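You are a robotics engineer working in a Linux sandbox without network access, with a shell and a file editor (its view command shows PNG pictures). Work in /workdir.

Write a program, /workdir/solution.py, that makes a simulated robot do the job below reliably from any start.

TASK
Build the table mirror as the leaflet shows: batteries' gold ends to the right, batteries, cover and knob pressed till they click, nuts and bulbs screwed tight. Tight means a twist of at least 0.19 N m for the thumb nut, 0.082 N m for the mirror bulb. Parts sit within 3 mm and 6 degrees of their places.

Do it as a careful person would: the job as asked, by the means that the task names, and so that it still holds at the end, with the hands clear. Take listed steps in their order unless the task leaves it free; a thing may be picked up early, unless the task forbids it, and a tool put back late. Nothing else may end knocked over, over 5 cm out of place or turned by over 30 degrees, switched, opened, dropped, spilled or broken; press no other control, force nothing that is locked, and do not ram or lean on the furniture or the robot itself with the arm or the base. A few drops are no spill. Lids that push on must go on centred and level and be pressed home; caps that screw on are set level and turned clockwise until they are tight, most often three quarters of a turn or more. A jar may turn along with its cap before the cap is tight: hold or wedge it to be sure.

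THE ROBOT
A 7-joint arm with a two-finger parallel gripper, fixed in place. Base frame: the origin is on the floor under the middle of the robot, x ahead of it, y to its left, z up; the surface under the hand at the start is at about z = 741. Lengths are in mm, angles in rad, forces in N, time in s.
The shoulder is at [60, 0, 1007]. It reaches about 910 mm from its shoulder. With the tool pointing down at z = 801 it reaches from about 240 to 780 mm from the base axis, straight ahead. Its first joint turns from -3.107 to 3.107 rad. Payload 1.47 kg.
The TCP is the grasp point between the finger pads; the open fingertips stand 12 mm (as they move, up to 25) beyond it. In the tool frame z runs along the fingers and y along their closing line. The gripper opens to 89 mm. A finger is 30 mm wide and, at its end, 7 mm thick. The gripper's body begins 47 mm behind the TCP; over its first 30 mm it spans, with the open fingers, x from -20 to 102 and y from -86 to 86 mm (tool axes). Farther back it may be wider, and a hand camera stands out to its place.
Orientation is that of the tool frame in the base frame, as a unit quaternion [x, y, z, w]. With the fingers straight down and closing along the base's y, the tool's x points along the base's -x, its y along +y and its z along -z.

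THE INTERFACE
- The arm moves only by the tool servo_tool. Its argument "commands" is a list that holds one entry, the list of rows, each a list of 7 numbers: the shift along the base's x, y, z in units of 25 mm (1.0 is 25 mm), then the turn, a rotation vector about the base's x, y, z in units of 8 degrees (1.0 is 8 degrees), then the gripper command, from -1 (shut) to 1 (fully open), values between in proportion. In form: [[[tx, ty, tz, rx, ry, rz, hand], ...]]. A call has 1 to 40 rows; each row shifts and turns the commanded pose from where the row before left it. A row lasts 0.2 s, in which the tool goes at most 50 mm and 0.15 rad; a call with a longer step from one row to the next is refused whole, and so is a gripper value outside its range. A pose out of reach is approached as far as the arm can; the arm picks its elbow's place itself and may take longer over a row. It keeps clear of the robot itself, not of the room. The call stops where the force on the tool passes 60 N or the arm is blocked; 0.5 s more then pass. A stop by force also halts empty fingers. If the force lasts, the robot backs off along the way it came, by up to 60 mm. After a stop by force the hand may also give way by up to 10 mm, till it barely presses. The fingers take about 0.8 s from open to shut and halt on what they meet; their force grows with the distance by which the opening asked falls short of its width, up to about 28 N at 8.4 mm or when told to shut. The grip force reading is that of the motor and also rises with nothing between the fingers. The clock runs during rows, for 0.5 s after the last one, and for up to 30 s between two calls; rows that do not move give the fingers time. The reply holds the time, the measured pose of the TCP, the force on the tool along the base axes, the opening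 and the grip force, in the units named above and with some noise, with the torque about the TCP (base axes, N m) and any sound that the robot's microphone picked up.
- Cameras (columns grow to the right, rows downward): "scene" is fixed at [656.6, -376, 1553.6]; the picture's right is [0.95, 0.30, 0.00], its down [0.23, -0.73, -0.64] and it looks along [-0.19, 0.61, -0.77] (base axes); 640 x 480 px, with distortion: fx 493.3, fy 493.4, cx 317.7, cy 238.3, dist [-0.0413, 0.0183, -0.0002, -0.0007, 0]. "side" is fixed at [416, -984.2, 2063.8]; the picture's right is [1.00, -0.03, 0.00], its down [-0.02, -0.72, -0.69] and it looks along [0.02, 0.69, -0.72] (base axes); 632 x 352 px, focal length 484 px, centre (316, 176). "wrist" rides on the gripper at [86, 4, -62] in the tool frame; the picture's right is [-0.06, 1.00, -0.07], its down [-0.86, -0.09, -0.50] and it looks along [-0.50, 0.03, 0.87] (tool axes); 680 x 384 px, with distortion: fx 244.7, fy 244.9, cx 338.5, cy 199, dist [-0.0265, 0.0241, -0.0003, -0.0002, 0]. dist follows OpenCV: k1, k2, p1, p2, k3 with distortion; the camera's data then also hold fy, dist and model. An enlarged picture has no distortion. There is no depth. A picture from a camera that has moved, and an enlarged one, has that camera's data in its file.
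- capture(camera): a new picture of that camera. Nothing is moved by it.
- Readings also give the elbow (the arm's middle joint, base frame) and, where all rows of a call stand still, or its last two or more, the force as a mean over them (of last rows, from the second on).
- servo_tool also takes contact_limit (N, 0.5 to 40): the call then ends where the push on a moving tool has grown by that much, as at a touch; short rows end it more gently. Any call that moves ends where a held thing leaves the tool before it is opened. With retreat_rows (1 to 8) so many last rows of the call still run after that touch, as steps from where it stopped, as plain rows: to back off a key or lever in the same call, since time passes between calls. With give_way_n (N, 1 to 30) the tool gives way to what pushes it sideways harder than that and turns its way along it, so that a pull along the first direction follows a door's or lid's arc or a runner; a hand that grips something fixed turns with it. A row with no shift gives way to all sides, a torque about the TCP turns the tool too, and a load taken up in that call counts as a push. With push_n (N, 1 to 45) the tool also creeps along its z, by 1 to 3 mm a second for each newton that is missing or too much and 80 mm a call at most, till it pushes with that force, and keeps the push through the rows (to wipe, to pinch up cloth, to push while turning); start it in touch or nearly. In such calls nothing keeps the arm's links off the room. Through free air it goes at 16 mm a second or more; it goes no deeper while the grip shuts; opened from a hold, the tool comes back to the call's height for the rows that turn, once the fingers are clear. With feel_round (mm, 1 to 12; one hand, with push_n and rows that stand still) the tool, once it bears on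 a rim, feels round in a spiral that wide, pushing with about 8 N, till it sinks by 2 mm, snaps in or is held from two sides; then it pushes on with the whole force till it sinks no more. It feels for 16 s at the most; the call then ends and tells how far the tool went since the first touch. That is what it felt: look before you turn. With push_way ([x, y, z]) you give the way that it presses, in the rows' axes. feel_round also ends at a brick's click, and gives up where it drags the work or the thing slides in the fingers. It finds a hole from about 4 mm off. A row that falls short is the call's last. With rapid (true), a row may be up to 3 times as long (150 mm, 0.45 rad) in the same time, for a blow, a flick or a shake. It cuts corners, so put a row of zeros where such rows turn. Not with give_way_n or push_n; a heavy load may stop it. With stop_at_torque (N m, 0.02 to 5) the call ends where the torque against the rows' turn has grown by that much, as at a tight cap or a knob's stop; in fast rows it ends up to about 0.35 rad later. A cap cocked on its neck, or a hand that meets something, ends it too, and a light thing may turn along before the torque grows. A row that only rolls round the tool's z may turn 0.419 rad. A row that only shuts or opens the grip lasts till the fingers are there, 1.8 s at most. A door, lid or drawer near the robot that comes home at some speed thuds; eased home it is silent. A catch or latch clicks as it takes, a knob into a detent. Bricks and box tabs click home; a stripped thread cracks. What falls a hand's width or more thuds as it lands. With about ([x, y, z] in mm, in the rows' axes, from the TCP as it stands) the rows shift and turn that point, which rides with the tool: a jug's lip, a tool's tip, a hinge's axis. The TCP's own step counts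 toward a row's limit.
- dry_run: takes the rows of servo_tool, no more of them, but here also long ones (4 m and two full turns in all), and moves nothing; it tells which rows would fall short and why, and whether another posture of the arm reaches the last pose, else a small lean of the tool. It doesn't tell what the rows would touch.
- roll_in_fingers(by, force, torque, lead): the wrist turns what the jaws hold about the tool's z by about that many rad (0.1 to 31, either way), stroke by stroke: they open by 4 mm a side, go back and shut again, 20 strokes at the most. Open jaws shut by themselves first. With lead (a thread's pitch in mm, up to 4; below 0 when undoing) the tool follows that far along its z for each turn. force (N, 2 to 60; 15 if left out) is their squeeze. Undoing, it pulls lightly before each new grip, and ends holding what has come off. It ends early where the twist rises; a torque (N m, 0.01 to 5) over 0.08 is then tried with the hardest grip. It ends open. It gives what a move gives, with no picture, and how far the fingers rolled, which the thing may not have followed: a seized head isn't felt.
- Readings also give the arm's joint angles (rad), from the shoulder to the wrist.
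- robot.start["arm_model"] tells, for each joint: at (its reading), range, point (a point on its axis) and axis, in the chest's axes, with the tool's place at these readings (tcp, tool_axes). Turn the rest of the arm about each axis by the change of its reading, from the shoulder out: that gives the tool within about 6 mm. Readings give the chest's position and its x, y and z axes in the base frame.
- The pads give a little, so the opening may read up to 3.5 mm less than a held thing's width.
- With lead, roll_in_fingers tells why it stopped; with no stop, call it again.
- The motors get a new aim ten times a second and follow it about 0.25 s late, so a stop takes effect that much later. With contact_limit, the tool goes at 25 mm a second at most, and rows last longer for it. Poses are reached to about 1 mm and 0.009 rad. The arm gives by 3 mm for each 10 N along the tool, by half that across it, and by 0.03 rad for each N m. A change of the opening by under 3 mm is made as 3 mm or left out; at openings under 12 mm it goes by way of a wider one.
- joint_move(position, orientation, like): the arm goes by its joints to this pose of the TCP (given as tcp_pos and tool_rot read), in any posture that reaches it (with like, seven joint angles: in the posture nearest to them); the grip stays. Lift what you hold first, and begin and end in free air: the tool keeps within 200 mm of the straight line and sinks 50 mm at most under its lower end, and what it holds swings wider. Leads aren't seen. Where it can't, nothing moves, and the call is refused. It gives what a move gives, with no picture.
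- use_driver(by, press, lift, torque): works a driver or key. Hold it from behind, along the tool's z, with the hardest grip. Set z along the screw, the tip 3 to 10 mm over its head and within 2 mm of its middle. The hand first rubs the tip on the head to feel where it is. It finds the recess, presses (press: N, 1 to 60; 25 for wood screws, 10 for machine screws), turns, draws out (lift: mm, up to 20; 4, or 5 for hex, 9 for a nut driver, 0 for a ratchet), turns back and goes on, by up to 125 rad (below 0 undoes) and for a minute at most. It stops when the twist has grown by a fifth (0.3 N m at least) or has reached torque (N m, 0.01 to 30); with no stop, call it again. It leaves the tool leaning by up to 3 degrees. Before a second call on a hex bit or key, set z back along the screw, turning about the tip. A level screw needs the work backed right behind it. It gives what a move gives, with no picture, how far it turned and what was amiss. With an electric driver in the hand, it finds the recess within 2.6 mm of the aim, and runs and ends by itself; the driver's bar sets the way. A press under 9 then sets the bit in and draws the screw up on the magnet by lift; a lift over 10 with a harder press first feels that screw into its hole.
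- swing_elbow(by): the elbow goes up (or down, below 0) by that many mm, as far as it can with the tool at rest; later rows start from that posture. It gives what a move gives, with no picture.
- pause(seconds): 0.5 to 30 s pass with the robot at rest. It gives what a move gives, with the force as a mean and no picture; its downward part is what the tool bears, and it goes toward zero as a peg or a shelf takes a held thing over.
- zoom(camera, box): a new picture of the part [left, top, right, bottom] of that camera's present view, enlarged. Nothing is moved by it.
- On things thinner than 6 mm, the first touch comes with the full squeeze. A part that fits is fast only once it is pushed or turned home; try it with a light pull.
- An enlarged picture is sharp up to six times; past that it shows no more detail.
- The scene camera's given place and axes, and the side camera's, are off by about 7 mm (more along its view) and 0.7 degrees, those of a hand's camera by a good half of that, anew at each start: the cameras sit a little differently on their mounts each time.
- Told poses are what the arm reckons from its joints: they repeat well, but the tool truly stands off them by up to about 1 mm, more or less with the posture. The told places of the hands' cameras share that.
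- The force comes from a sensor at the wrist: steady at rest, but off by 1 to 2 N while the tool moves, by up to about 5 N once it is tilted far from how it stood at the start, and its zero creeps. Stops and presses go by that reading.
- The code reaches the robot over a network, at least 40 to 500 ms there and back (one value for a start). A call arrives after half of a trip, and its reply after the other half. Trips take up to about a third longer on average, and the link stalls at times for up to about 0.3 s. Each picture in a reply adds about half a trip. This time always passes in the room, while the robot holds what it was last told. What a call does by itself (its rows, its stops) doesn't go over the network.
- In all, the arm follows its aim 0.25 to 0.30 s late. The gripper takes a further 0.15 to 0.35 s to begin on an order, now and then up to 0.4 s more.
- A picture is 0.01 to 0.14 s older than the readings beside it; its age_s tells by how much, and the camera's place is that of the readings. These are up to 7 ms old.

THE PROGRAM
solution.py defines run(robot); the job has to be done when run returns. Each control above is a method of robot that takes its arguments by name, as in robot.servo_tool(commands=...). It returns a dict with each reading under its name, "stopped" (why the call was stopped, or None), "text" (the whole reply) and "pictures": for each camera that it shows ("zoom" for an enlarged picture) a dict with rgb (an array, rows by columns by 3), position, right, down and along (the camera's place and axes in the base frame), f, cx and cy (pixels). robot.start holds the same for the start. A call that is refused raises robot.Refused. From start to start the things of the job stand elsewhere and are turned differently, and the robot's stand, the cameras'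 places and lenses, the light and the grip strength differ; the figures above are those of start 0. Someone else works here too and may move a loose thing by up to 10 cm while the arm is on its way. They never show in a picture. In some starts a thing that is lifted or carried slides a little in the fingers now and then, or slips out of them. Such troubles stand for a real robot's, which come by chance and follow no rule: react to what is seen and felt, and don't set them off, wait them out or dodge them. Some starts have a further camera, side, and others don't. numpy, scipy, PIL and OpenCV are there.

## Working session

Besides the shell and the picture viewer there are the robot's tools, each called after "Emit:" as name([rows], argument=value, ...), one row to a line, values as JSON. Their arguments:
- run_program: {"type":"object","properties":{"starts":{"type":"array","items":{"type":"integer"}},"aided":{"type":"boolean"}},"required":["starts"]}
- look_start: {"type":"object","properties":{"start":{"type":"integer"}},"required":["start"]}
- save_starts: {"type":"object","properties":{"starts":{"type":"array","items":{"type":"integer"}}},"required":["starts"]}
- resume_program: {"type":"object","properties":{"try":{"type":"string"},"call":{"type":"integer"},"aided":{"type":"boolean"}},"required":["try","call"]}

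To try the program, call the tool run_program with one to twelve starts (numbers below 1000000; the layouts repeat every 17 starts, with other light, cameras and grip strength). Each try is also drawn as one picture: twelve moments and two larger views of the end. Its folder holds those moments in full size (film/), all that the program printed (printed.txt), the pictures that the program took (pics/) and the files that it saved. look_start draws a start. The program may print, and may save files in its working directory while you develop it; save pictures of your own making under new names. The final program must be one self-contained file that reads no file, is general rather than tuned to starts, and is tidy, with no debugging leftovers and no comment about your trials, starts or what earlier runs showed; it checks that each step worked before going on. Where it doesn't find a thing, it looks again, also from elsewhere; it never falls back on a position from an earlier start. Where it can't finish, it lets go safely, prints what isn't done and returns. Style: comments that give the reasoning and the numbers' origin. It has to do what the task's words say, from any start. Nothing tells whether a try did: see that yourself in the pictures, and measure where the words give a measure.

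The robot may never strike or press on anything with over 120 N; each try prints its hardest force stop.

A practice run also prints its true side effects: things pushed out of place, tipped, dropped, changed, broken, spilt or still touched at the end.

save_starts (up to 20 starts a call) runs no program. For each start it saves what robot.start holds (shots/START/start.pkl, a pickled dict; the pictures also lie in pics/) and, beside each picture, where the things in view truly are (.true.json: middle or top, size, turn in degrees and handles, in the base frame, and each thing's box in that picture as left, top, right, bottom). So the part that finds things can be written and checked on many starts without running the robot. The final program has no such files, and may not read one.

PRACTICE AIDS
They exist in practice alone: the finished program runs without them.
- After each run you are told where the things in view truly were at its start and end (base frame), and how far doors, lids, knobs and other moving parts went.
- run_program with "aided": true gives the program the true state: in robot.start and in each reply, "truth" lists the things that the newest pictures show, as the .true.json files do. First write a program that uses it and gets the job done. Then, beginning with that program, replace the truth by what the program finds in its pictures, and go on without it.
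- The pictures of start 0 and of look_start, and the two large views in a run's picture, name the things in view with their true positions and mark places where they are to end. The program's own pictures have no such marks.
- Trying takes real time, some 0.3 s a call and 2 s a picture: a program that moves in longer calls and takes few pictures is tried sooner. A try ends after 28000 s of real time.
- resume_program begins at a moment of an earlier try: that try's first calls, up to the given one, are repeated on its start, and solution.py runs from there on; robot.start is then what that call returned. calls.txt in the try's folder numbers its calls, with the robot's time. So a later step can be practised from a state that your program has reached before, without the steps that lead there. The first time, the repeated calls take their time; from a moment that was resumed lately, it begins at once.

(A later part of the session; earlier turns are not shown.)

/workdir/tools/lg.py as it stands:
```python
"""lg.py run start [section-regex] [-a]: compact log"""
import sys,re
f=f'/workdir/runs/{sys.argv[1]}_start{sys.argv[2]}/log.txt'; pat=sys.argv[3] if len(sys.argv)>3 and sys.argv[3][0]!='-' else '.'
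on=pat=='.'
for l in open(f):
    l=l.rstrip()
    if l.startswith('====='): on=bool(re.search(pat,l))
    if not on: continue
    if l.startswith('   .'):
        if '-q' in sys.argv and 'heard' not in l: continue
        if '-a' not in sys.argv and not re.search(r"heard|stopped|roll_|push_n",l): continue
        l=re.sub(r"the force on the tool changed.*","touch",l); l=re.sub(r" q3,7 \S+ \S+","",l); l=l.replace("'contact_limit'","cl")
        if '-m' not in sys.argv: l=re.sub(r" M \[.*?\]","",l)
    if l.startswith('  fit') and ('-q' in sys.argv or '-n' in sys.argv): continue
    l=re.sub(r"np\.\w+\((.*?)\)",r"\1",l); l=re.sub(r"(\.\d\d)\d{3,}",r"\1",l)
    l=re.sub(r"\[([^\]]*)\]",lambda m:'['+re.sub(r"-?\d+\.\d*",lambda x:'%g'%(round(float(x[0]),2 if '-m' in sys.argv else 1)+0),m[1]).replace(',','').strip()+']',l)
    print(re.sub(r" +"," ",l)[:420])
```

View /workdir/tmp/a.png

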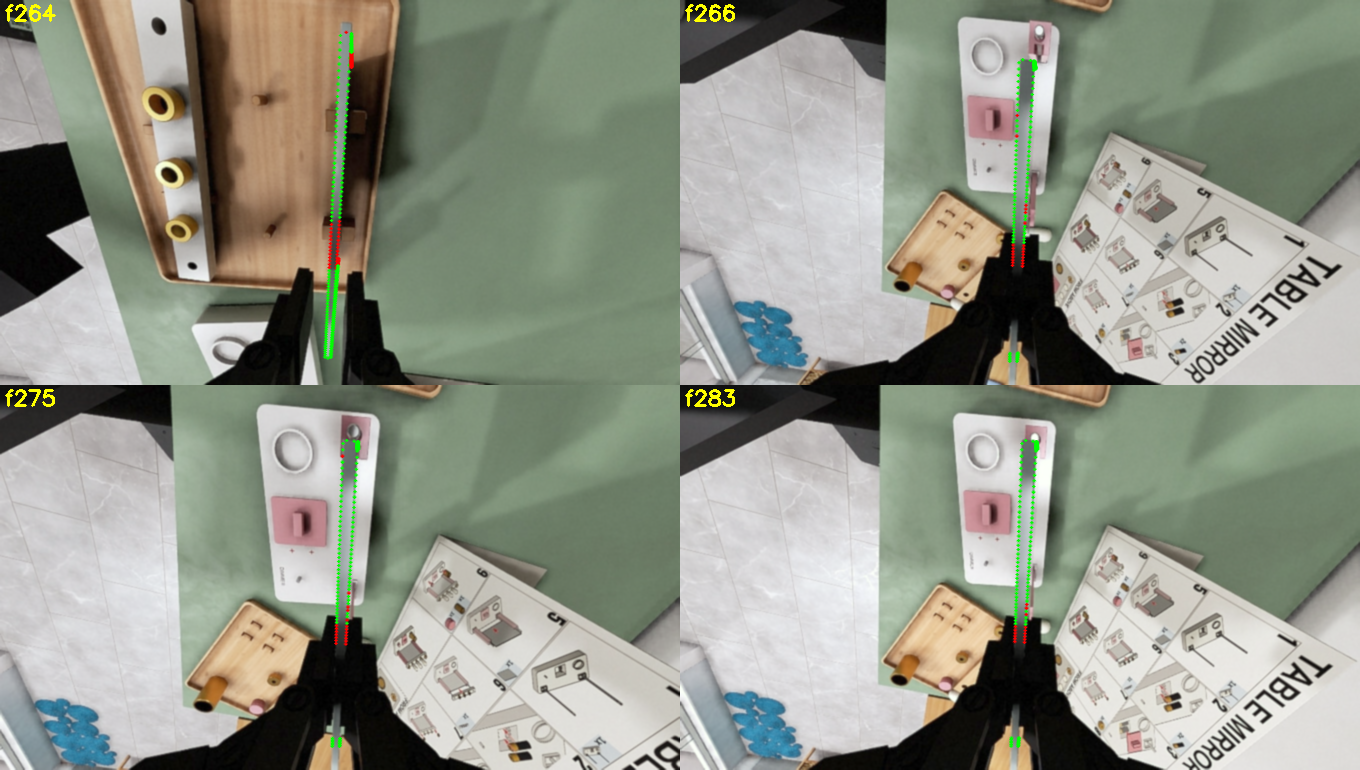

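```bash
cd /workdir && for d in runs/02[24]_start*; do echo -n "$d "; awk '/===== mount pane/{c++} /===== mount light/{c=9} c==1' $d/log.txt | grep "< look_in_hand" | head -1; done; cat src/b_vision.py
```

```text
runs/022_start64  < look_in_hand (array([-0.29,  0.73, 62.55]), array([  0.  ,  -0.73, -57.3 ])) cpu 0.1
runs/022_start68  < look_in_hand (array([-0.58,  0.5 , 58.48]), array([  0.11,   0.01, -57.3 ])) cpu 0.2
runs/022_start69  < look_in_hand (array([ 0.12, -0.04, 62.4 ]), array([ -0.22,  -0.01, -57.3 ])) cpu 0.0
runs/022_start70  < look_in_hand (array([-0.72,  0.18, 57.72]), array([ -0.1 ,   0.03, -57.3 ])) cpu 0.1
runs/022_start71  < look_in_hand (array([ 1.2 , -0.17, 62.91]), array([ -0.09,  -0.17, -57.3 ])) cpu 0.1
runs/022_start72  < look_in_hand (array([-0.13, -0.2 , 61.41]), array([ -0.21,  -0.04, -57.3 ])) cpu 0.0
runs/022_start73  < look_in_hand (array([ 0.27, -0.26, 60.17]), array([ -0.03,   0.08, -57.3 ])) cpu 0.1
runs/022_start75  < look_in_hand (array([ 0.2 ,  0.43, 62.03]), array([ -0.21,  -0.04, -57.3 ])) cpu 0.1
runs/022_start78  < look_in_hand (array([-0.17,  0.18, 57.64]), array([ -0.08,  -0.09, -57.3 ])) cpu 0.0
runs/022_start79  < look_in_hand (array([ 0.11, -0.11, 55.28]), array([ -0.06,  -0.17, -57.3 ])) cpu 0.0
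runs/022_start82  < look_in_hand (array([ 0.  , -0.13, 57.54]), array([  0.16,   0.06, -57.3 ])) cpu 0.0
runs/024_start135  < look_in_hand (array([-0.22,  0.  , 57.87]), array([ -0.05,  -0.07, -57.3 ])) cpu 0.0
runs/024_start74  < look_in_hand (array([-0.06,  0.  , 60.42]), array([  0.04,  -0.01, -57.3 ])) cpu 0.1
runs/024_start76  < look_in_hand (array([-0.49, -1.6 , 61.07]), array([ -0.14,   1.05, -57.29])) cpu 0.2
runs/024_start77  < look_in_hand (array([ 0.04, -0.14, 60.58]), array([  0.01,  -0.03, -57.3 ])) cpu 0.1
runs/024_start80  < look_in_hand (array([-0.47,  0.25, 55.54]), array([ -0.  ,  -0.21, -57.3 ])) cpu 0.0
runs/024_start81  < look_in_hand (array([ 0.49,  0.29, 58.85]), array([ -0.  ,   0.06, -57.3 ])) cpu 0.2
runs/024_start83  < look_in_hand (array([ 0.23, -0.3 , 55.56]), array([  0.01,   0.28, -57.3 ])) cpu 0.2
runs/024_start89  < look_in_hand (array([-0.23,  0.06, 65.42]), array([ -0.16,  -0.28, -57.3 ])) cpu 0.1
runs/024_start90  < look_in_hand (array([-0.57, -0.28, 59.9 ]), array([ -0.03,   0.16, -57.3 ])) cpu 0.0
runs/024_start92  < look_in_hand (array([ 1.35,  0.43, 66.98]), array([ -0.11,  -0.51, -57.3 ])) cpu 0.2
runs/024_start99  < look_in_hand (array([-0.87,  0.07, 56.65]), array([ -0.  ,   0.19, -57.3 ])) cpu 0.2
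# ---------------------------------------------------------------------------
# Seeing: every pose is measured by laying a model's edges on the pictures.
# ---------------------------------------------------------------------------

ANY, WHITE, CREAM, PINK, WARM, BRASS, DARK, RED, STEEL, GLASS = range(10)


def above(value, limit, width):
    """A soft step from 0 to 1 at limit."""
    return 0.5 + 0.5 * np.tanh((value - limit) / width)


def likeness(rgb, colour):
    """How well white-balanced pixels match a colour, from 0 to 1.

    Ratios of channels are used, since the exposure changes with every picture.
    As (log r/g, log g/b) the table is near (-0.17, 0.22), wood (0.27, 0.46),
    brass (0.27, 0.85), the bulbs (0.03, 0.1) and the pink plastic (0.2 to 0.7, 0.1).
    """
    log = np.log(np.maximum(rgb, 0) + 6)
    a, b, value = log[..., 0] - log[..., 1], log[..., 1] - log[..., 2], rgb.max(-1)
    if colour == WHITE:
        return above(0.12, np.abs(a - 0.02), 0.04) * above(0.2, np.abs(b), 0.06) * above(value, 70, 20)
    if colour == CREAM:
        return above(0.14, np.abs(a - 0.04), 0.04) * above(0.3, np.abs(b), 0.07) * above(value, 65, 20)
    if colour == PINK:
        return above(a, 0.11, 0.04) * above(0.42 * a + 0.11, b, 0.06) * above(value, 35, 12)
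    if colour == WARM:
        return above(b, np.maximum(0.42 * a + 0.12, 0.24), 0.06) * above(a, 0.03, 0.05)
    if colour == BRASS:
        return above(b, 0.75, 0.2)
    if colour == DARK:
        return above(70, value, 25)
    if colour == RED:
        return above(a, 0.6, 0.2) * above(0.5 * a, b, 0.1)
    if colour == STEEL:
        return above(a, -0.14, 0.06)
    if colour == GLASS:
        return above(0.09, b, 0.04) * above(0.05, a, 0.04) * above(value, 70, 20)
    return np.ones(rgb.shape[:-1], np.float32)


class Lens:
    """What is known of the wrist camera: its seat on the tool and its colour cast."""

    def __init__(self, told_seat):
        self.told_seat = told_seat
        self.seat = told_seat.copy()
        self.balance = np.ones(3, np.float32)


def camera_pose(picture):
    axes = np.c_[picture["right"], picture["down"], picture["along"]]
    return pose(Rotation.from_matrix(axes).as_matrix(), picture["position"])


class View:
    """An enlarged, and therefore undistorted, picture of the wrist camera."""

    def __init__(self, picture, lens, width):
        self.lens, self.width, self.f = lens, width, picture["f"]
        self.rgb = cv2.GaussianBlur(np.float32(picture["rgb"]), (0, 0), 0.8)
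        self.size = np.array(self.rgb.shape[1::-1])
        self.centre = np.array([picture["cx"], picture["cy"]]) - 0.5    # pixel centres at whole numbers
        self.told = camera_pose(picture)

    @property
    def tool(self):
        return self.told @ inverse(self.lens.told_seat)

    @property
    def T(self):
        return self.tool @ self.lens.seat

    @property
    def eye(self):
        return self.T[:3, 3]

    def project(self, points):
        q = put(inverse(self.T), points)
        return self.f * q[..., :2] / np.maximum(q[..., 2:], 1) + self.centre

    def holds(self, uv, margin=1):
        return ((uv >= margin) & (uv < self.size - 1 - margin)).all(-1)

    def on_plane(self, uv, height):
        """Where the sight lines through these pixels meet a horizontal plane."""
        xy = (np.asarray(uv, float) - self.centre) / self.f
        rays = np.concatenate([xy, np.ones_like(xy[..., :1])], -1) @ self.T[:3, :3].T
        return self.eye + rays * (height - self.eye[2]) / np.minimum(rays[..., 2:], -0.05)

    def colours(self, uv):
        """White-balanced colours at a two-dimensional array of pixel places."""
        return cv2.remap(self.rgb, np.float32(uv), None, cv2.INTER_LINEAR,
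                         borderMode=cv2.BORDER_REPLICATE) * self.lens.balance

    def hand(self):
        return hand_solids(self.width, with_camera=False).placed(self.tool)


class Shape:
    """A thing's model at the nominal size: its solids and the edges that show.

    An edge has the normals of its two faces. It is an outline where just one of
    them faces the camera and a crease where both do. A mark (paint, a hole's
    rim) has its face's normal and the way from its colour outwards.
    """

    def __init__(self):
        self.solids = Solids()
        self.lines, self.rings, self.cones = [], [], []

    def skin(self):
        return self.solids.skin(5)

    @property
    def middle(self):
        return (self.skin.min(0) + self.skin.max(0)) / 2

    @property
    def radius(self):
        return np.linalg.norm(self.skin - self.middle, axis=1).max()

    def line(self, a, b, first, second, colour, mark=False):
        self.lines.append((np.array(a, float), np.array(b, float), first, second, colour, mark))

    def block(self, xs, ys, zs, colour=None, corner=0.0, solid=True):
        """A box; with rounded corners its upright edges are left out."""
        if solid:
            self.solids += Solids.box(xs, ys, zs)
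        if colour is None:
            return
        span = np.array([xs, ys, zs], float)
        for k in range(2 if corner else 3):
            i, j = (k + 1) % 3, (k + 2) % 3
            for p, q in itertools.product((0, 1), repeat=2):
                ends = np.zeros((2, 3))
                ends[:, i], ends[:, j], ends[:, k] = span[i, p], span[j, q], span[k] + [corner, -corner]
                self.line(*ends, np.eye(3)[i] * (2 * p - 1), np.eye(3)[j] * (2 * q - 1), colour)

    def patch(self, xs, ys, z, colour):
        """A rectangular mark on a face that looks up."""
        for k in (0, 1):
            self.line((xs[k], ys[0], z), (xs[k], ys[1], z), Z, X * (2 * k - 1), colour, True)
            self.line((xs[0], ys[k], z), (xs[1], ys[k], z), Z, Y * (2 * k - 1), colour, True)

    def hole(self, radius, z, at=(0, 0)):
        self.rings.append((np.array([*at, z], float), radius, (0, 1), (1, 0), ANY, True))

    def lathe(self, profile, colour, at=(0, 0), smooth=False, solid=True):
        """A turned body; its profile lists (radius, z) from the foot up."""
        profile = np.array(profile, float)
        normals = unit(np.diff(profile, axis=0) @ [[0, -1], [1, 0]])
        normals = np.r_[[[0, -1]], normals, [[0, 1]]]
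        for k, (radius, z) in enumerate(profile):
            if radius:
                self.rings.append((np.array([*at, z]), radius, *normals[k:k + 2], colour, None if smooth else False))
        for low, high, normal in zip(profile, profile[1:], normals[1:]):
            if high[1] > low[1]:
                self.cones.append((np.array([*at, 0.0]), low, high, normal, colour))
                if solid:
                    self.solids += Solids.cylinder((low[0] + high[0]) / 2, (low[1], high[1]), at)

    def edges(self, eye, step):
        """Points on the edges that face eye, with tangent, outward way, colour and weight."""
        found = []

        def add(points, tangents, first, second, colour, mark):
            sight = unit(eye - points)
            one, two = (sight * first).sum(1), (sight * second).sum(1)
            crease = (one > 0.05) & (two > 0.05) & (mark is False)
            keep = one > 0.2 if mark else crease | ((one > 0) != (two > 0))
            rows = np.zeros((len(points), 11))
            rows[:, :3], rows[:, 3:6], rows[:, 6:9] = points, tangents, second if mark else first + second
            rows[:, 9], rows[:, 10] = np.where(crease, ANY, colour), np.where(crease, 0.4, 1)
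            found.append(rows[keep])

        def along(a, b):
            count = max(1, int(np.linalg.norm(b - a) / step))
            return a + (np.arange(count)[:, None] + 0.5) / count * (b - a)

        for a, b, *rest in self.lines:
            add(along(a, b), unit(b - a), *rest)
        for centre, radius, first, second, *rest in self.rings:
            angles = np.linspace(0, 2 * np.pi, max(12, int(6.3 * radius / step)), endpoint=False)
            out = np.c_[np.cos(angles), np.sin(angles), 0 * angles]
            add(centre + radius * out, np.cross(Z, out), out * first[0] + Z * first[1],
                out * second[0] + Z * second[1], *rest)
        for foot, low, high, normal, colour in self.cones:
            # A cone's outline lies where its normal is square to the sight line.
            e = eye - foot
            cosine = (normal[0] * low[0] - normal[1] * (e[2] - low[1])) / (normal[0] * np.hypot(*e[:2]) + 1e-9)
            for side in (-1, 1) if abs(cosine) < 0.98 else ():
                out = level(heading(e) + side * np.arccos(cosine))
                a, b = foot + out * low[0] + Z * low[1], foot + out * high[0] + Z * high[1]
                add(along(a, b), unit(b - a), unit(eye - a), out * normal[0] + Z * normal[1], colour, True)
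        return np.concatenate(found)


class Thing:
    """A thing of some kind, with its pose and size factor."""

    def __init__(self, kind, T, scale):
        self.kind, self.shape, self.T, self.scale = kind, SHAPES[kind], T, scale
        self.share = 0.0            # of its edges that showed when it was found
        self.moves = 0              # how often it has been put down again

    def at(self, *point):
        """A point given in the nominal model's axes, in the base frame."""
        return put(self.T, np.array(point, float) * self.scale)

    @property
    def middle(self):
        return self.at(*self.shape.middle)

    @property
    def top(self):
        return np.r_[self.middle[:2], self.skin()[:, 2].max()]

    @property
    def lying(self):
        return abs(self.T[2, 2]) < 0.7

    def skin(self):
        return put(self.T, self.shape.skin * self.scale)

    def solids(self):
        return self.shape.solids.placed(self.T, self.scale)

    def moved(self, T):
        return Thing(self.kind, T, self.scale)


def all_solids(things):
    return sum((thing.solids() for thing in things), Solids())


class Edges:
    """A thing's visible edge points in one view, each with the picture's edges near it."""

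    def __init__(self, thing, view, reach, others):
        self.view = view
        eye = view.eye
        own = thing.solids()
        mm_per_px = max(own.distance([eye])[0], 40) / view.f
        rows = thing.shape.edges(put(inverse(thing.T), eye) / thing.scale, 5 * mm_per_px)
        rows = rows[view.holds(view.project(put(thing.T, rows[:, :3] * thing.scale)), 4)]
        rows = rows[::len(rows) // 700 + 1]
        points = put(thing.T, rows[:, :3] * thing.scale)
        # Edge points lie on their own solids: they are tested from a little way off them.
        lifted = points + 0.8 * unit(rows[:, 6:9]) @ thing.T[:3, :3].T + 2 * unit(eye - points)
        seen = ~(own.hide(eye, lifted, -0.4) | others.hide(eye, lifted, 0.2) | view.hand().hide(eye, points, 1.2))
        rows, points = rows[seen], points[seen]
        self.model, self.weight, self.count = rows[:, :3], rows[:, 10], len(rows)
        if not self.count:
            return
        self.uv = view.project(points)
        tangent = unit(view.project(points + 0.1 * rows[:, 3:6] @ thing.T[:3, :3].T) - self.uv)
        outward = view.project(points + 0.1 * rows[:, 6:9] @ thing.T[:3, :3].T) - self.uv
        self.normal = tangent @ [[0, -1], [1, 0]]
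        self.normal *= np.where((self.normal * outward).sum(1) < 0, -1, 1)[:, None]
        self.mm = put(inverse(view.T), points)[:, 2] / view.f
        self._search(tangent, rows[:, 9].astype(int), int(np.clip(reach / np.median(self.mm), 3, 60)))

    def _search(self, tangent, colours, reach):
        """Rate each colour step along the normals, the more if the right colour ends there."""
        ticks = np.arange(-reach - 3, reach + 4)
        uv = self.uv[:, None] + ticks[:, None] * self.normal[:, None]
        rgb = sum(self.view.colours(uv + k * tangent[:, None]) for k in (-1.5, 0, 1.5)) / 3
        slope = np.sqrt(rgb[:, 2:] + 8) - np.sqrt(rgb[:, :-2] + 8)
        grey = slope.mean(2, keepdims=True)
        step = np.linalg.norm(grey + 3 * (slope - grey), axis=2)    # a shadow changes the grey alone
        left, middle, right = step[:, 1:-3], step[:, 2:-2], step[:, 3:-1]
        peak = (middle >= left) & (middle > right) & (middle > 0.3) & self.view.holds(uv[:, 3:-3])
        self.offset = ticks[3:-3] + 0.5 * (right - left) / np.maximum(2 * middle - left - right, 1e-6) * peak
        self.rating = peak * middle / (middle + 1.2)
        for colour in set(colours) - {ANY}:
            match = likeness(rgb[colours == colour], colour)
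            self.rating[colours == colour] *= (0.08 + 0.92 * match[:, 1:-5]) * (1 - 0.75 * match[:, 5:-1])
        self.rating[colours == ANY] *= 0.7

    def compare(self, thing, spread, swell=0.0):
        """Each point's miss in mm from its likeliest edge, that edge's rating, and the way of the miss."""
        T = self.view.T
        q = put(inverse(T) @ thing.T, self.model * thing.scale)
        now = ((self.view.f * q[:, :2] / q[:, 2:] + self.view.centre - self.uv) * self.normal).sum(1)
        miss = (self.offset - now[:, None]) * self.mm[:, None] - swell
        rating = self.rating * np.exp(-0.5 * (miss / np.maximum(spread, 0.8 * self.mm)[:, None]) ** 2)
        best = np.arange(self.count), rating.argmax(1)
        way = np.c_[self.normal, -(self.normal * q[:, :2]).sum(1) / q[:, 2]] @ T[:3, :3].T
        return miss[best], rating[best], way


def fit(thing, views, reach, slide, tilt, others=Solids(), about=None, resize=0.0, reseat=False):
    """Move a thing till its edges lie on those of the views; return the share that do.

    reach is how far off it may be. slide and tilt tell how sure its pose is
    beforehand (standard deviations) along and round the axes of the frame
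    about, by default its own; resize is the same for its size. With reseat the
    camera's seat is fitted too: it is told to about 5 mm and 0.008 rad.
    Two more errors are fitted so that they are not taken for the thing's: blur
    and rounded corners swell all outlines by about 0.15 mm, and from posture
    to posture the arm stands off its told pose by about 0.5 mm.
    """
    lens = views[0].lens
    posture = np.cumsum([0] + [gap(a.told, b.told) > 1 for a, b in zip(views, views[1:])])
    doubt = np.r_[np.ones(3) * slide, np.ones(3) * tilt, resize, np.repeat([5, 0.008], 3) * reseat, 0.15,
                  np.full(3 * posture[-1] + 3, 0.5 * (posture[-1] > 0))]
    about = thing.T if about is None else about
    relative, gone = inverse(about) @ thing.T, np.zeros(len(doubt))

    def seen_from(k):
        return thing.moved(shift((gone * doubt)[14 + 3 * k:][:3]) @ thing.T)

    for search in (reach, max(reach / 3, 0.9), 0.9)[:3 if reach > 2.7 else 2]:
        sets = [(k, edges) for k, view in zip(posture, views)
                if (edges := Edges(seen_from(k), view, search, others)).count > 3]
        if not sets:
            return 0.0
        for spread in np.maximum(search * np.array([0.6, 0.5, 0.4, 0.3, 0.22, 0.22]), 0.25):
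            normal_matrix, pull = np.eye(len(doubt)), -gone
            for k, edges in sets:
                miss, rating, way = edges.compare(seen_from(k), spread, gone[13] * doubt[13])
                own, arm = way @ about[:3, :3], put(relative, edges.model * thing.scale)
                seen, sight = way @ edges.view.T[:3, :3], put(inverse(edges.view.T) @ about, arm)
                J = doubt * np.c_[own, np.cross(arm, own), (arm * own).sum(1), -seen, -np.cross(sight, seen),
                                  np.ones(edges.count), np.kron(np.eye(posture[-1] + 1)[k], way)]
                # Errors of neighbouring points go together: a view counts as 40 points at the most.
                error = np.maximum(spread, edges.mm) / 2
                weight = rating * edges.weight * min(1, 40 / edges.count) / error ** 2
                normal_matrix += J.T @ (J * weight[:, None])
                pull = pull + J.T @ (miss * weight)
            change = np.linalg.solve(normal_matrix, pull)
            gone += change
            gone[13] = np.clip(gone[13], -3, 3)     # more would be another edge, not blur
            change *= doubt
            about = about @ shift(change[:3]) @ turn(change[3:6])
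            thing.T, thing.scale = about @ relative, thing.scale * (1 + change[6])
            lens.seat = lens.seat @ shift(change[7:10]) @ turn(change[10:13])
    met = sum((edges.weight * np.minimum(edges.compare(seen_from(k), 0.45)[1] / 0.2, 1)).sum() for k, edges in sets)
    return float(met / (sum(edges.weight.sum() for _, edges in sets) + 3))      # a few points alone prove nothing
```

```bash
cd /workdir && cat tools/ed.py; python3 tools/lg.py 024 135 'middle bulb' -n | cut -c1-200 | head -70; grep -n "mount middle bulb" runs/024_start135/log.txt
```

```text
def sub(f,a,b,n=1):
    p='/workdir/'+(f if '/' in f else 'src/'+f)+'.py'; s=open(p).read()
    assert s.count(a)>=1 and (n==0 or s.count(a)==n),(f,s.count(a),a[:60])
    open(p,'w').write(s.replace(a,b))
def fn(f,name,new,indent=''):
    """replace a whole def"""
    import re
    p='/workdir/'+(f if '/' in f else 'src/'+f)+'.py'; s=open(p).read()
    m=re.search(r'^'+indent+r'def '+name+r'\(.*?(?=\n+(?:'+(indent+r'\S|' if indent else '')+r'\S)|\n*\Z)',s,re.S|re.M); assert m,name
    s=s[:m.start()]+new.strip('\n')+s[m.end():]
    open(p,'w').write(re.sub(r'\n{4,}','\n\n\n',s))
===== mount middle bulb t 1196.9
 > inspect bulb t 1196.9
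 > offset middle bulb bulb t 1201.1
 < offset [223.8 -168.7 0] cpu 0.0
 > plan_move bulb t 1201.1
 < plan_move None cpu 0.0
 > lay_out bulb t 1201.1
 > plan_move bulb t 1201.1
 < plan_move ('cost 0.30 g0.00 w28 open 40 part 34 tilt 10 10', array([-2.1 0 27.9])) cpu 0.5
 > take bulb t 1201.1
 > set_down t 1213.7
 . 1227.3 servo 22 {cl: 3} [327 397.9 799.3] err [0 0 0] F [1 -0.3 -0.3] w 27.6 27.5 stopped in row 20: touch
 > inspect bulb t 1230.5
 > offset middle bulb bulb t 1234.1
 < offset [200.8 -176.4 0] cpu 0.0
 > plan_move bulb t 1234.1
 < plan_move ('cost 0.00 g0.00 w28 open 40 part 34 tilt 0 0', array([0 0 27.7])) cpu 0.0
 > take bulb t 1234.1
 > look_in_hand t 1249.8
 < look_in_hand (array([1.8 -1.2 28.4]), array([25.5 0.2 -51.3])) cpu 1.1
 > track_base t 1249.8
 < track_base (True, array([486.4 379.8 746.7]), -125.46) cpu 0.1
 > look_in_hand t 1254.7
 < look_in_hand (array([1.8 -1.2 28.2]), array([25.5 0.2 -51.3])) cpu 1.3
 > track_base t 1254.7
 < track_base (True, array([486.2 379.6 746.7]), -125.52) cpu 0.1
 > lower middle bulb t 1254.7
 . 1260.5 servo 9 {cl: 6} [527 340.7 982.7] err [0 0 0] F [1.4 -0.8 -0.6] w 27.1 28.0 stopped in row 8: touch
 < lower (True, array([-0.5 44.7 182.2])) cpu 0.0
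 > screw middle bulb bulb t 1260.5
 > offset middle bulb bulb t 1260.5
 < offset [0.8 3.6 0] cpu 0.0
 . 1274.4 servo 1 [526.8 341.2 980.1] err [0 -0.3 1.3] F [1.5 -0.4 0] w 37.6 0.0 heard: thud
SETBACK in screw : the middle bulb does not screw down
 > recover t 1275.2
 > track_base t 1278.3
 < track_base (True, array([486.2 380 746.7]), -125.55) cpu 0.1
===== mount middle bulb t 1278.3
 > inspect bulb t 1278.3
SETBACK in inspect : the bulb is no longer where it was
 > recover t 1282.9
 > track_base t 1286.4
 < track_base (True, array([486.5 380 746.7]), -125.54) cpu 0.1
===== mount middle bulb t 1286.4
 > inspect bulb t 1286.4
SETBACK in inspect : the bulb is no longer where it was
 > scan t 1289.7
 > find bulb t 1303.2
 < find [array([567 316 760])] cpu 2.5
 > inspect bulb t 1303.2
 > inspect bulb t 1311.8
 > offset middle bulb bulb t 1315.5
 < offset [78.5 -164 89.7] cpu 0.0
 > plan_move bulb t 1315.5
 < plan_move None cpu 0.0
 > lay_out bulb t 1315.5
 > plan_move bulb t 1315.5
 < plan_move None cpu 0.6
 > plan_move bulb t 1315.5
 > plan_move bulb t 1315.5
 < plan_move None cpu 0.5
 > plan_move bulb t 1315.5
 < plan_move ('cost 2.18 g0.35 w28 open 40 part 34 tilt 35 55', array([-2.9 0 29.7])) cpu 0.4
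 < plan_move ('cost 3.78 g1.95 w28 open 32 part 34 tilt 25 15', array([-3.1 0 47.3])) cpu 4.3
 > take bulb t 1315.5
 > set_down t 1337.0
 . 1350.3 servo 22 {cl: 3} [318.2 395.1 787.7] err [0 0 0] F [0.1 -0.3 1.1] w 27.1 28.0 stopped in row 20: touch
 > inspect bulb t 1352.9
 > offset middle bulb bulb t 1356.8
 < offset [176.2 -164.1 89.4] cpu 0.0
1269:===== mount middle bulb t 1196.9
1471:===== mount middle bulb t 1278.3
1485:===== mount middle bulb t 1286.4
```

```bash
cd /workdir && cat src/h_survey.py src/f_bench.py
```

```text
# ---------------------------------------------------------------------------
# Surveying: finding everything at first, and again whatever has moved.
# ---------------------------------------------------------------------------

def overview(bench, azimuth, radius=620):
    """A whole picture from high over the table, and the point in its middle."""
    centre = bench.chain.shoulder * [1, 1, 0] + radius * level(azimuth) + bench.table * Z
    bench.look_down_on(centre, 490, 0, 0.45)
    return bench.arm.look(), centre


def balance_white(lens, colours):
    white = np.median(np.reshape(colours, (-1, 3)), 0) + 1
    lens.balance = np.float32(lens.balance * white.mean() / white)


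def find_base(bench):
    """Look for the base ahead of the hand, then farther and farther to both sides."""
    arm = bench.arm
    azimuth = heading(bench.outward(arm.tool[:3, 3]))
    arm.glide(pose(arm.aim[:3, :3], bench.chain.shoulder + 430 * level(azimuth) + 130 * Z), step=40)
    for aside in (0, 0.5, -0.5, 1, -1, 1.6, -1.6):
        view, centre = overview(bench, azimuth + aside)
        # The palest pixels are those of the base and the leaflet.
        palest = view.rgb.min(2) >= np.percentile(view.rgb.min(2), 96)
        balance_white(bench.lens, view.rgb[palest] * bench.lens.balance)
        if found := find(bench, "base", 1, Layers([view], centre, 520, 8), resize=0.04):
            return found[0]
    raise Setback("the base is nowhere to be seen")


def calibrate(bench, base):
    """Measure the camera's seat and colour cast and the base's pose and size, all on the base.

    Views from four sides and two distances leave only the height open: the
    camera may sit higher and the base too. A touch settles that.
    """
    arm, lens, views = bench.arm, bench.lens, []
    azimuth = heading(bench.outward(base.at(0, 0, 0)))
    for roll, distance in ((-2.4, 460), (-2.4, 330), (-0.8, 330), (0.8, 460), (0.8, 330), (2.4, 330)):
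        bench.travel(bench.within_reach(bench.viewpoint(base.at(0, 10, DECK), distance, azimuth - roll)))
        views += [arm.look([base.at(x, y, DECK) for x in (-130, 130) for y in (-70, 70)], 20),
                  arm.look(base.at(20, WELL_Y, DECK), 55)]
        if len(views) == 2:
            fit(base, views[:1], 20, (15, 15, 0), (0, 0, 0.1), resize=0.04)
        views += [arm.look(base.at(x, ROD_Y, ROD_TOP - 10), 30) for x in (-ROD_X, ROD_X)]
    spots = np.array([[base.at(x, y, DECK) for x in (-50, 60) for y in (-50, -15, 20, 55)]])
    balance_white(lens, [view.colours(view.project(spots)) for view in views[::4]])
    fit(base, views[::4], 12, 10, (0, 0, 0.1), resize=0.04, reseat=True)
    if fit(base, views, 3, (3, 3, 0), (0, 0, 0.1), resize=0.02, reseat=True) < SEEN:
        raise Setback("the views of the base do not agree")
    spot = base.at(0, 35, DECK)
    error = touch(bench, spot, np.radians(range(0, 360, 15)), 16) - spot[2]
    base.T, lens.seat = raised(base.T, error), shift(-error * Z) @ lens.seat
    bench.base, bench.table = base, base.T[2, 3]


def touch(bench, spot, sides, doubt):
    """Set the shut fingertips on a spot whose height is known to doubt mm; return the height that they feel."""
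    arm, tip = bench.arm, fingertip(0)
    poses = np.array([frame(-Z, level(side), spot + doubt * Z) @ turn(lean) @ shift(-tip * Z)
                      for side in sides for lean in (0 * X, 0.25 * X, -0.25 * X)])
    stance = best_stance(bench, poses, 0, bench.obstacles(), 0, gaps=(0,))
    if stance is NO_STANCE:
        raise Setback("the fingers cannot get at the place to touch")
    arm.jaws(0)
    bench.travel(raised(poses[stance.which], 20))
    arm.glide(poses[stance.which], step=5)
    if not arm.feel_down(arm.aim[2, 3] - 2 * doubt, 3, step=1):
        raise Setback("the fingers met nothing")
    return put(arm.tool, tip * Z)[2]


def scan(bench, point):
    """Look at the table within 240 mm of point; each part of it shows from both sides, the middle from six places."""
    centre, views = np.r_[point[:2], bench.table + 30], []
    out = bench.outward(centre)
    for aside, far in ((-1, -1), (1, -1), (1, 0), (1, 1), (-1, 1), (-1, 0)):
        bench.look_down_on(centre + 70 * far * out, 390, 0.35 * aside, 0.3 + 0.25 * far)
        views += [bench.arm.look(centre + (70 * far + 85 * half) * out, 115) for half in (-1, 1)]
    return Layers(views, centre, 240, 2)


def search(bench, kinds):
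    """Search for missing parts: where one was last seen, then on the trays and all round, the nearest places first."""
    azimuth = heading(bench.outward(bench.base.middle))
    places = [thing.middle for thing in bench.of_kind("rack", "tray")]
    places += [bench.chain.shoulder + radius * level(azimuth + aside)
               for radius in (400, 640) for aside in (-1.2, -0.8, -0.4, 0, 0.4, 0.8, 1.2)]
    for place in sorted([bench.last_seen] + places, key=lambda place: np.hypot(*(place - bench.last_seen)[:2])):
        if not set(kinds) & set(bench.missing()):
            return
        layers = scan(bench, place)
        for kind, count in bench.missing().items():
            for thing in find(bench, kind, count, layers, least=0.45):      # a close look settles the doubtful ones
                with contextlib.suppress(Setback):
                    inspect(bench, thing)


def survey_tray(bench, tray):
    """Find the parts on a tray. If it has some, return how well it fits as the one with the rack, either way round."""
    if not bench.missing():
        return []
    layers = scan(bench, tray.middle)
    fit_resting(bench, tray, layers.views, 9, height=0)
    for kind, count in KIT.items():
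        find(bench, kind, count, layers)
        for look_alike in sorted(bench.of_kind(kind), key=lambda part: -part.share)[count:]:
            bench.things.remove(look_alike)
    if not any(tray.solids().distance(part.skin()).min() < 15 for part in bench.of_kind(*KIT)):
        return []
    racks = [Thing("rack", T, tray.scale) for T in tray.T @ symmetries("tray")]
    return [(fit(rack, layers.views, 4, (2, 2, 0), (0, 0, 0.01), bench.obstacles(tray)), rack, tray) for rack in racks]


def survey(bench):
    """Find the base, the trays with their parts, and the leaflet, which the hand must keep off."""
    bench.things, bench.base = [], None
    calibrate(bench, find_base(bench))
    centre = bench.last_seen = bench.base.middle + 80 * bench.outward(bench.base.middle)
    for radius in (620, 520):
        if len(bench.of_kind("tray")) < 2 or not bench.of_kind("leaflet"):
            views = [overview(bench, heading(bench.outward(centre)) + aside, radius)[0] for aside in (0.8, 0.3, -0.3, -0.8)]
            layers = Layers(views, centre, 680, 8)
            for kind, count in (("tray", 3), ("leaflet", 1)):       # from afar, other wood may pass for a tray
                find(bench, kind, count - len(bench.of_kind(kind)), layers)
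    racks = []
    for tray in sorted(bench.of_kind("tray"), key=lambda tray: gap(tray.T, bench.base.T)):
        if ways := survey_tray(bench, tray):
            racks += ways
        else:
            bench.things.remove(tray)
    if racks:       # on which tray it is, and at which of its sides
        _, rack, tray = max(racks, key=lambda entry: entry[0])
        bench.things[bench.things.index(tray)] = rack
        bench.last_seen = rack.at(0, 120, 0)        # a bulb that has fallen off the rack may have rolled away
    search(bench, KIT)
    track_base(bench, bench.base.middle)


def inspect(bench, thing):
    """Measure a loose part and its neighbours from close by; return the views of it."""
    arm, middle, radius = bench.arm, thing.middle, thing.shape.radius * thing.scale
    close, wide, fits = [], [], []
    for T in bench.stereo(thing):
        bench.travel(T)
        close.append(arm.look(middle, radius + 12))
        wide.append(arm.look(middle, 90))
    for thing.T in (thing.T, shift(middle) @ turn(np.pi * Z) @ shift(-middle) @ thing.T):    # either way round
        fits.append((fit_resting(bench, thing, close, 6), thing.T))
    share, thing.T = max(fits, key=lambda pair: pair[0])
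    if share < 0.65:        # from so close, a part shows 0.75 of its edges or more
        bench.forget(thing)
        raise Setback(f"the {thing.kind} is no longer where it was")
    for other in bench.loose(middle)[1:4] + bench.of_kind("rack"):
        before = other.T
        if fit_resting(bench, other, wide, 3, height=3 * (other.kind in KIT)) < SEEN:
            other.T = before
    return close


def track_base(bench, focus):
    """Measure the base again, most closely round focus, for it slides easily. Tell whether it was still there."""
    arm, base, before, parts = bench.arm, bench.base, bench.base.T, bench.on_base()

    def refit(T, views, reach):
        trial = base.moved(T)
        screens = bench.obstacles(base, *parts) + all_solids(parts).placed(T @ inverse(before))
        if bench.held:
            screens += bench.held.moved(arm.tool @ bench.in_hand).solids()
        return fit(trial, views, reach, (reach, reach, 0), (0, 0, reach / 150), screens), trial.T

    outline = [base.at(x, y, DECK) for x in (-130, 130) for y in (-70, 70)]
    share, T = refit(before, [arm.look(outline, 15), arm.look(focus, 40)], 6)
    still_there = share > SEEN
    for aside in (0, 0.3, -0.3):
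        if share <= SEEN:
            views = [overview(bench, heading(bench.outward(base.middle)) + aside)[0]]
            tried = itertools.islice(guesses(bench, "base", Layers(views, base.middle, 360, 8)), 8)
            share, T = max((refit(guess.T, views, 20) for guess in [base, *tried] if gap(guess.T, before) < 130),
                           key=lambda pair: pair[0])        # nobody moves it by more than 10 cm
    if share <= SEEN:
        raise Setback("the base is not to be seen")
    for thing in [base] + parts:
        thing.T = T @ inverse(before) @ thing.T
    return still_there
# ---------------------------------------------------------------------------
# The bench: what stands where, and how the hand gets about and looks at it.
# ---------------------------------------------------------------------------

class Bench:
    """All things that have been found, and the one in the hand with its pose in the tool's axes."""

    def __init__(self, robot):
        self.arm = Arm(robot)
        self.chain, self.lens = self.arm.chain, self.arm.lens
        self.table = 741.0          # as the task tells it, to about 1 cm, until it is measured
        self.things, self.mounted, self.failed_grips, self.base = [], [], [], None
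        self.held = self.in_hand = self.taken_from = self.last_seen = None

    @property
    def scale(self):
        return self.base.scale if self.base else 1.0

    def of_kind(self, *kinds):
        return [thing for thing in self.things if thing.kind in kinds]

    def loose(self, near, *kinds):
        """The parts that are not mounted yet, the nearest first."""
        return sorted((thing for thing in self.of_kind(*kinds or KIT) if thing not in self.mounted),
                      key=lambda thing: thing.solids().distance([near])[0])

    def on_base(self):
        """The parts that go along when the base slides."""
        return [thing for thing in self.of_kind(*KIT) if thing is not self.held
                and self.base.solids().distance([np.r_[thing.middle[:2], self.table + 5]])[0] <= 0]

    def missing(self):
        return {kind: lack for kind, count in KIT.items() if (lack := count - len(self.of_kind(kind)))}

    def forget(self, thing):
        """Strike out a part that is not where it was thought to be."""
        self.things.remove(thing)
        self.last_seen = thing.middle

    def obstacles(self, *left_out):
        table = Solids.box((-2e3, 2e3), (-2e3, 2e3), (self.table - 200, self.table))
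        return table + all_solids(t for t in self.things if t is not self.held and t not in left_out)

    def hulls(self, width):
        """The hand and what it holds, with room for that to slide 15 mm down the fingers."""
        hulls = [hand_hull(round(width))]
        if self.held:
            hulls.append(Hull(all_solids(self.held.moved(shift(by * Z) @ self.in_hand) for by in (0, 15))))
        return hulls

    def outward(self, point):
        return unit((point - self.chain.shoulder) * [1, 1, 0])

    def within_reach(self, T):
        """T, drawn towards the middle of the arm's range as far as is needed."""
        if self.chain.ease(T)[0] > 0:
            return T
        way = self.outward(T[:3, 3])
        way *= np.sign(430 - way @ (T[:3, 3] - self.chain.shoulder))
        poses = [shift(way * by) @ T for by in range(0, 240, 6)]
        return poses[np.argmax(self.chain.ease(poses) > 0)]

    def forearm_room(self, joints, obstacles):
        """The clearance of the wrist and the forearm, taken as 55 mm in radius."""
        points = self.chain.forward(np.atleast_2d(joints))[2]
        return obstacles.distance(np.linspace(points[5], points[3], 10).reshape(-1, 3)).min() - 55

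    def climb(self, start, height):
        """Poses from start straight up to height, or inwards too where the reach ends."""
        poses = line(start, raised(start, height - start[2, 3]), 25) if height > start[2, 3] + 1 else []
        return [start] + [self.within_reach(T) for T in poses]

    def travel(self, goal):
        """Go up, across by the joints and down to goal, as low as leaves 18 mm round the hand and what it holds."""
        arm, obstacles = self.arm, self.obstacles()
        hulls = self.hulls(max(arm.width, arm.opening))
        while min(hull.clearance(goal, obstacles, 3) for hull in hulls) < 3:
            goal = self.within_reach(raised(goal, 10))      # something is in the way there: stop higher
        most, way = 0.0, None
        for height in min(arm.aim[2, 3], goal[2, 3]) + np.arange(0, 420, 25):
            up, down = self.climb(arm.aim, height), self.climb(goal, height)
            first, last = self.chain.solve([up[-1], down[-1]])[0]
            joints = np.linspace(first, last, int(np.abs(last - first) @ [40, 25, 0, 25, 15, 15, 8]) + 3)
            across = list(self.chain.forward(joints)[0])
            bent = [T for leg in (up, down) for T in leg if np.hypot(*(T - leg[0])[:2, 3]) > 1]
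            room = self.forearm_room(joints, obstacles)
            for T, hull in itertools.product(across + bent, hulls):
                if (room := hull.clearance(T, obstacles, min(room, 18))) <= most:
                    break
            if room > most:
                most, way = room, (up[1:], across, down[::-1])
            if room >= 18:
                break
        if way is None:
            raise Setback("there is no free way for the hand")
        up, across, down = way
        if up:
            arm.move(up)
        if not arm.swing(down[0]):
            arm.move(across[1:-1] + down[:1])
        if down[1:]:
            arm.move(down[1:], rest=1)

    def viewpoint(self, point, distance, camera_side, aside=0.0, lean=0.0):
        """A tool pose that shows point 0.25 rad from the tool's axis, clear of the fingers, and aside rad sideways."""
        T = frame(-Z, level(camera_side)) @ turn(lean * Y)
        sight = unit([-0.25, np.tan(aside), 1])
        return shift(point) @ T @ shift(-self.lens.seat[:3, 3] - distance * sight)

    def stereo(self, thing):
        """Two tool poses that show the thing freely from directions 0.8 rad apart, the nearer pose first."""
        obstacles, screens, hull = self.obstacles(), self.obstacles(thing), hand_hull(round(OPEN))
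        point, distance = thing.middle, 150 + 1.3 * thing.shape.radius
        now, best = np.array(self.arm.reading["joint angles"]), (np.inf, None)
        for farther, side, lean in itertools.product((0, 50, 100, 160), np.radians(range(0, 360, 30)), (0, 0.25)):
            cost = farther / 60 + lean
            if cost >= best[0]:
                continue
            pair = np.array([self.viewpoint(point, distance + farther, side, aside, lean) for aside in (-0.4, 0.4)])
            joints, ease = self.chain.solve(pair)
            away = np.abs(joints - now).sum(1)
            cost += 0.15 * away.min()
            if cost < best[0] and ease.min() > 0 and min(hull.clearance(T, obstacles, 20) for T in pair) >= 20:
                spots = point + 8 * np.array([X, -X, Y, -Y]) + 8 * Z
                cost += sum(screens.hide((T @ self.lens.seat)[:3, 3], spots, 0).sum() for T in pair)
                best = min(best, (cost, pair[np.argsort(away)]), key=lambda choice: choice[0])
        if best[1] is None:
            raise Setback("the camera cannot get a view of it")
        return best[1]

    def look_down_on(self, point, distance, aside, lean):
        """Take the hand high over point, with the camera on its far side."""
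        self.travel(self.within_reach(self.viewpoint(point, distance, heading(self.outward(point)), aside, lean)))
```

```bash
cd /workdir && sed -n 1269,1471p runs/024_start135/log.txt | grep -v "^  fit.*share 0.[0-5]" | sed -n '/t 1234.1/,$p' | cut -c1-210 | head -70
```

```text
 > offset middle bulb bulb t 1234.1
 < offset [ 200.83 -176.4     0.  ] cpu 0.0
 > plan_move bulb   t 1234.1
 < plan_move ('cost 0.00 g0.00 w28 open 40 part 34 tilt 0 0', array([ 0.  ,  0.  , 27.67])) cpu 0.0
 > take bulb   t 1234.1
   . 1235.6 servo 1  [416.2, 392.2, 872.3] err [ 0.29 -0.24 -0.1 ] F [ 0.97 -0.42 -0.52] M [0.05, 0.14, -0.02] w 40.0 0.0 q3,7 0.033 -1.253 
   . 1236.7 joint   [339.1, 384.5, 868.7] err [-76.81  -7.94  -3.7 ] F [ 0.5 -0.2 -0.6] M [0.03, 0.07, -0.02] w 40.0 0.0 q3,7 0.105 -1.316 
   . 1237.7 servo 2  [339.2, 384.3, 843.7] err [-0.33 -0.66 -0.04] F [ 0.8 -0.3 -0.7] M [0.03, 0.12, -0.01] w 40.0 0.2 q3,7 0.106 -1.311 
  fit 477 bulb v231+1 r 2.5 share 0.99 at [326.74 400.35 778.14] moved [ 0.06  0.07 -0.06] turn [0. 0. 0.] 
  fit 478 bulb v227+3 r 1.5 share 0.98 at [326.75 400.24 777.97] moved [ 0.08 -0.05 -0.23] turn [ 0.    0.   -0.05] 
   . 1239.3 servo 4  [326.7, 400.4, 834.4] err [-0.05  0.16 -0.12] F [ 0.6 -0.1 -0.5] M [0.0, 0.1, -0.02] w 40.0 0.2 q3,7 0.051 -1.279 
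   . 1241.7 servo 9 {'contact_limit': 4} [326.6, 400.3, 799.2] err [-0.15  0.06 -0.32] F [ 0.3 -0.6 -0.4] M [0.07, 0.04, -0.01] w 40.0 0.0 q3,7 0.054 -1.272 
   . 1243.1 servo 1  [326.5, 400.3, 799.4] err [-0.25  0.06 -0.12] F [ 0.4  -0.52 -0.29] M [0.06, 0.07, -0.01] w 27.1 28.3 q3,7 0.054 -1.272 
   . 1245.1 servo 7 {'contact_limit': 5} [326.9, 400.1, 824.8] err [ 0.15 -0.14  0.28] F [ 0.6 -0.3 -0.8] M [0.03, 0.09, -0.01] w 27.1 27.7 q3,7 0.061 -1.276 
   . 1247.5 servo 8  [326.7, 400.3, 1025.1] err [-0.05  0.06  0.58] F [ 0.8 -0.3 -1.1] M [0.05, 0.11, -0.01] w 27.1 28.1 q3,7 0.093 -1.29 
   . 1248.8 joint   [527.7, 334.9, 1024.5] err [200.95 -65.34  -0.02] F [ 0.7 -0.1 -0.8] M [0.01, 0.11, -0.01] w 27.1 27.8 q3,7 0.019 -1.203 
   . 1249.8 servo 2  [526.7, 335.3, 1011.5] err [-0.53 -0.19  0.57] F [ 0.9 -0.8 -0.5] M [0.09, 0.13, -0.01] w 27.1 27.6 q3,7 0.021 -1.201 
 > look_in_hand t 1249.8
  fit 509 bulb v232+1 r 4.0 share 0.65 at [525.3  336.7  983.01] moved [-0.77 -1.93 -1.16] turn [-14.44  -3.54   0.13] 
 < look_in_hand (array([ 1.8 , -1.24, 28.41]), array([ 25.51,   0.19, -51.31])) cpu 1.1
 > track_base  t 1249.8
  fit 532 base v233+2 r 6 share 0.91 at [486.44 379.84 842.14] moved [-0.24 -0.09 -0.  ] turn [ 0.    0.   -0.05] 
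 < track_base (True, array([486.44, 379.84, 746.68]), np.float64(-125.46560054975451)) cpu 0.1
   . 1252.4 servo 1  [527.5, 335.8, 1036.3] err [0.27 0.31 0.37] F [ 0.5 -0.7  0.2] M [0.08, 0.08, -0.01] w 27.1 27.6 q3,7 0.024 -1.199 
   . 1253.7 joint   [531.1, 321.4, 1036.4] err [  3.87 -14.09   0.47] F [ 1.2 -0.5 -0.9] M [0.1, 0.15, 0.05] w 27.1 28.1 q3,7 0.054 -1.539 
   . 1254.7 servo 2  [531.7, 321.4, 1013.1] err [ 0.08 -0.22 -0.04] F [ 1.2 -0.6 -0.9] M [0.12, 0.15, 0.05] w 27.1 28.0 q3,7 0.058 -1.564 
 > look_in_hand t 1254.7
 < look_in_hand (array([ 1.81, -1.24, 28.22]), array([ 25.46,   0.19, -51.33])) cpu 1.3
 > track_base  t 1254.7
  fit 586 base v236+2 r 6 share 0.88 at [486.2  379.65 842.14] moved [-0.24 -0.19 -0.  ] turn [ 0.    0.   -0.06] 
 < track_base (True, array([486.2 , 379.65, 746.68]), np.float64(-125.5210850590074)) cpu 0.1
  fit 587 bar v238+1 r 2 share 0.87 at [522.2  354.98 920.98] moved [0.48 0.69 0.  ] turn [ 0.    0.   -0.15] 
 > lower middle bulb  t 1254.7
   . 1258.3 servo 6  [526.2, 341.0, 999.1] err [-0.62 -0.55  0.12] F [ 1.4 -0.3 -0.7] M [0.08, 0.18, 0.07] w 27.1 28.0 q3,7 0.077 -1.543 
   . 1260.5 servo 9 {'contact_limit': 6} [527.0, 340.7, 982.7] err [0. 0. 0.] F [ 1.4 -0.8 -0.6] M [0.1, 0.19, 0.06] w 27.1 28.0 q3,7 0.082 -1.56 stopped in row 8: the force on the tool changed by as much as wa
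 < lower (True, array([ -0.46,  44.67, 182.17])) cpu 0.0
 > screw middle bulb bulb t 1260.5
 > offset middle bulb bulb t 1260.5
 < offset [0.81 3.64 0.  ] cpu 0.0
   . 1262.6 servo 7  [527.2, 340.9, 982.8] err [ 0.38 -0.65  0.1 ] F [ 1.4 -1.1 -1.4] M [0.22, 0.17, 0.06] w 26.8 27.7 q3,7 0.037 -1.005 
   . 1263.4 servo 1  [526.6, 341.2, 982.9] err [-0.22 -0.35  0.2 ] F [ 1.48 -0.66 -1.  ] M [0.14, 0.19, 0.07] w 26.8 28.3 q3,7 0.038 -1.005 
   . 1264.6 servo 3  [527.0, 341.0, 982.7] err [ 0.18 -0.55  3.  ] F [ 0.6 -1.5  3.2] M [0.2, 0.26, 0.08] w 26.8 28.2 q3,7 0.038 -1.011 
   . 1273.2 servo 40 {'stop_at_torque': 0.11} [527.8, 341.6, 983.2] err [0.98 0.05 4.38] F [1.9 0.  2.2] M [0.3, 0.14, 0.03] w 26.8 27.9 q3,7 -0.119 0.96 
   . 1274.4 servo 1  [526.8, 341.2, 980.1] err [-0.02 -0.35  1.28] F [ 1.47 -0.43 -0.04] M [0.12, 0.17, 0.06] w 37.6 0.0 q3,7 -0.12 0.962 heard: thud
   . 1275.2 servo 1  [526.9, 341.0, 983.7] err [ 0.08 -0.55  1.  ] F [ 1.4 -0.6 -0.8] M [0.12, 0.18, 0.06] w 37.6 0.1 q3,7 -0.12 0.965 
SETBACK in screw : the middle bulb does not screw down
 > recover t 1275.2
   . 1276.7 servo 4  [526.9, 341.0, 983.5] err [ 0.08 -0.55  0.8 ] F [ 1.39 -0.61 -0.76] M [0.13, 0.19, 0.06] w 37.6 0.1 q3,7 -0.12 0.965 
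   . 1278.3 servo 5  [526.6, 341.4, 1024.0] err [-0.22 -0.15  1.3 ] F [ 1.5 -0.5 -0.9] M [0.11, 0.19, 0.06] w 37.6 0.1 q3,7 -0.122 1.018 
 > track_base  t 1278.3
  fit 589 base v240+2 r 6 share 0.93 at [486.2  380.04 842.14] moved [0.   0.39 0.  ] turn [ 0.    0.   -0.03] 
 < track_base (True, array([486.2 , 380.04, 746.68]), np.float64(-125.5560771173188)) cpu 0.1
===== mount middle bulb t 1278.3
```

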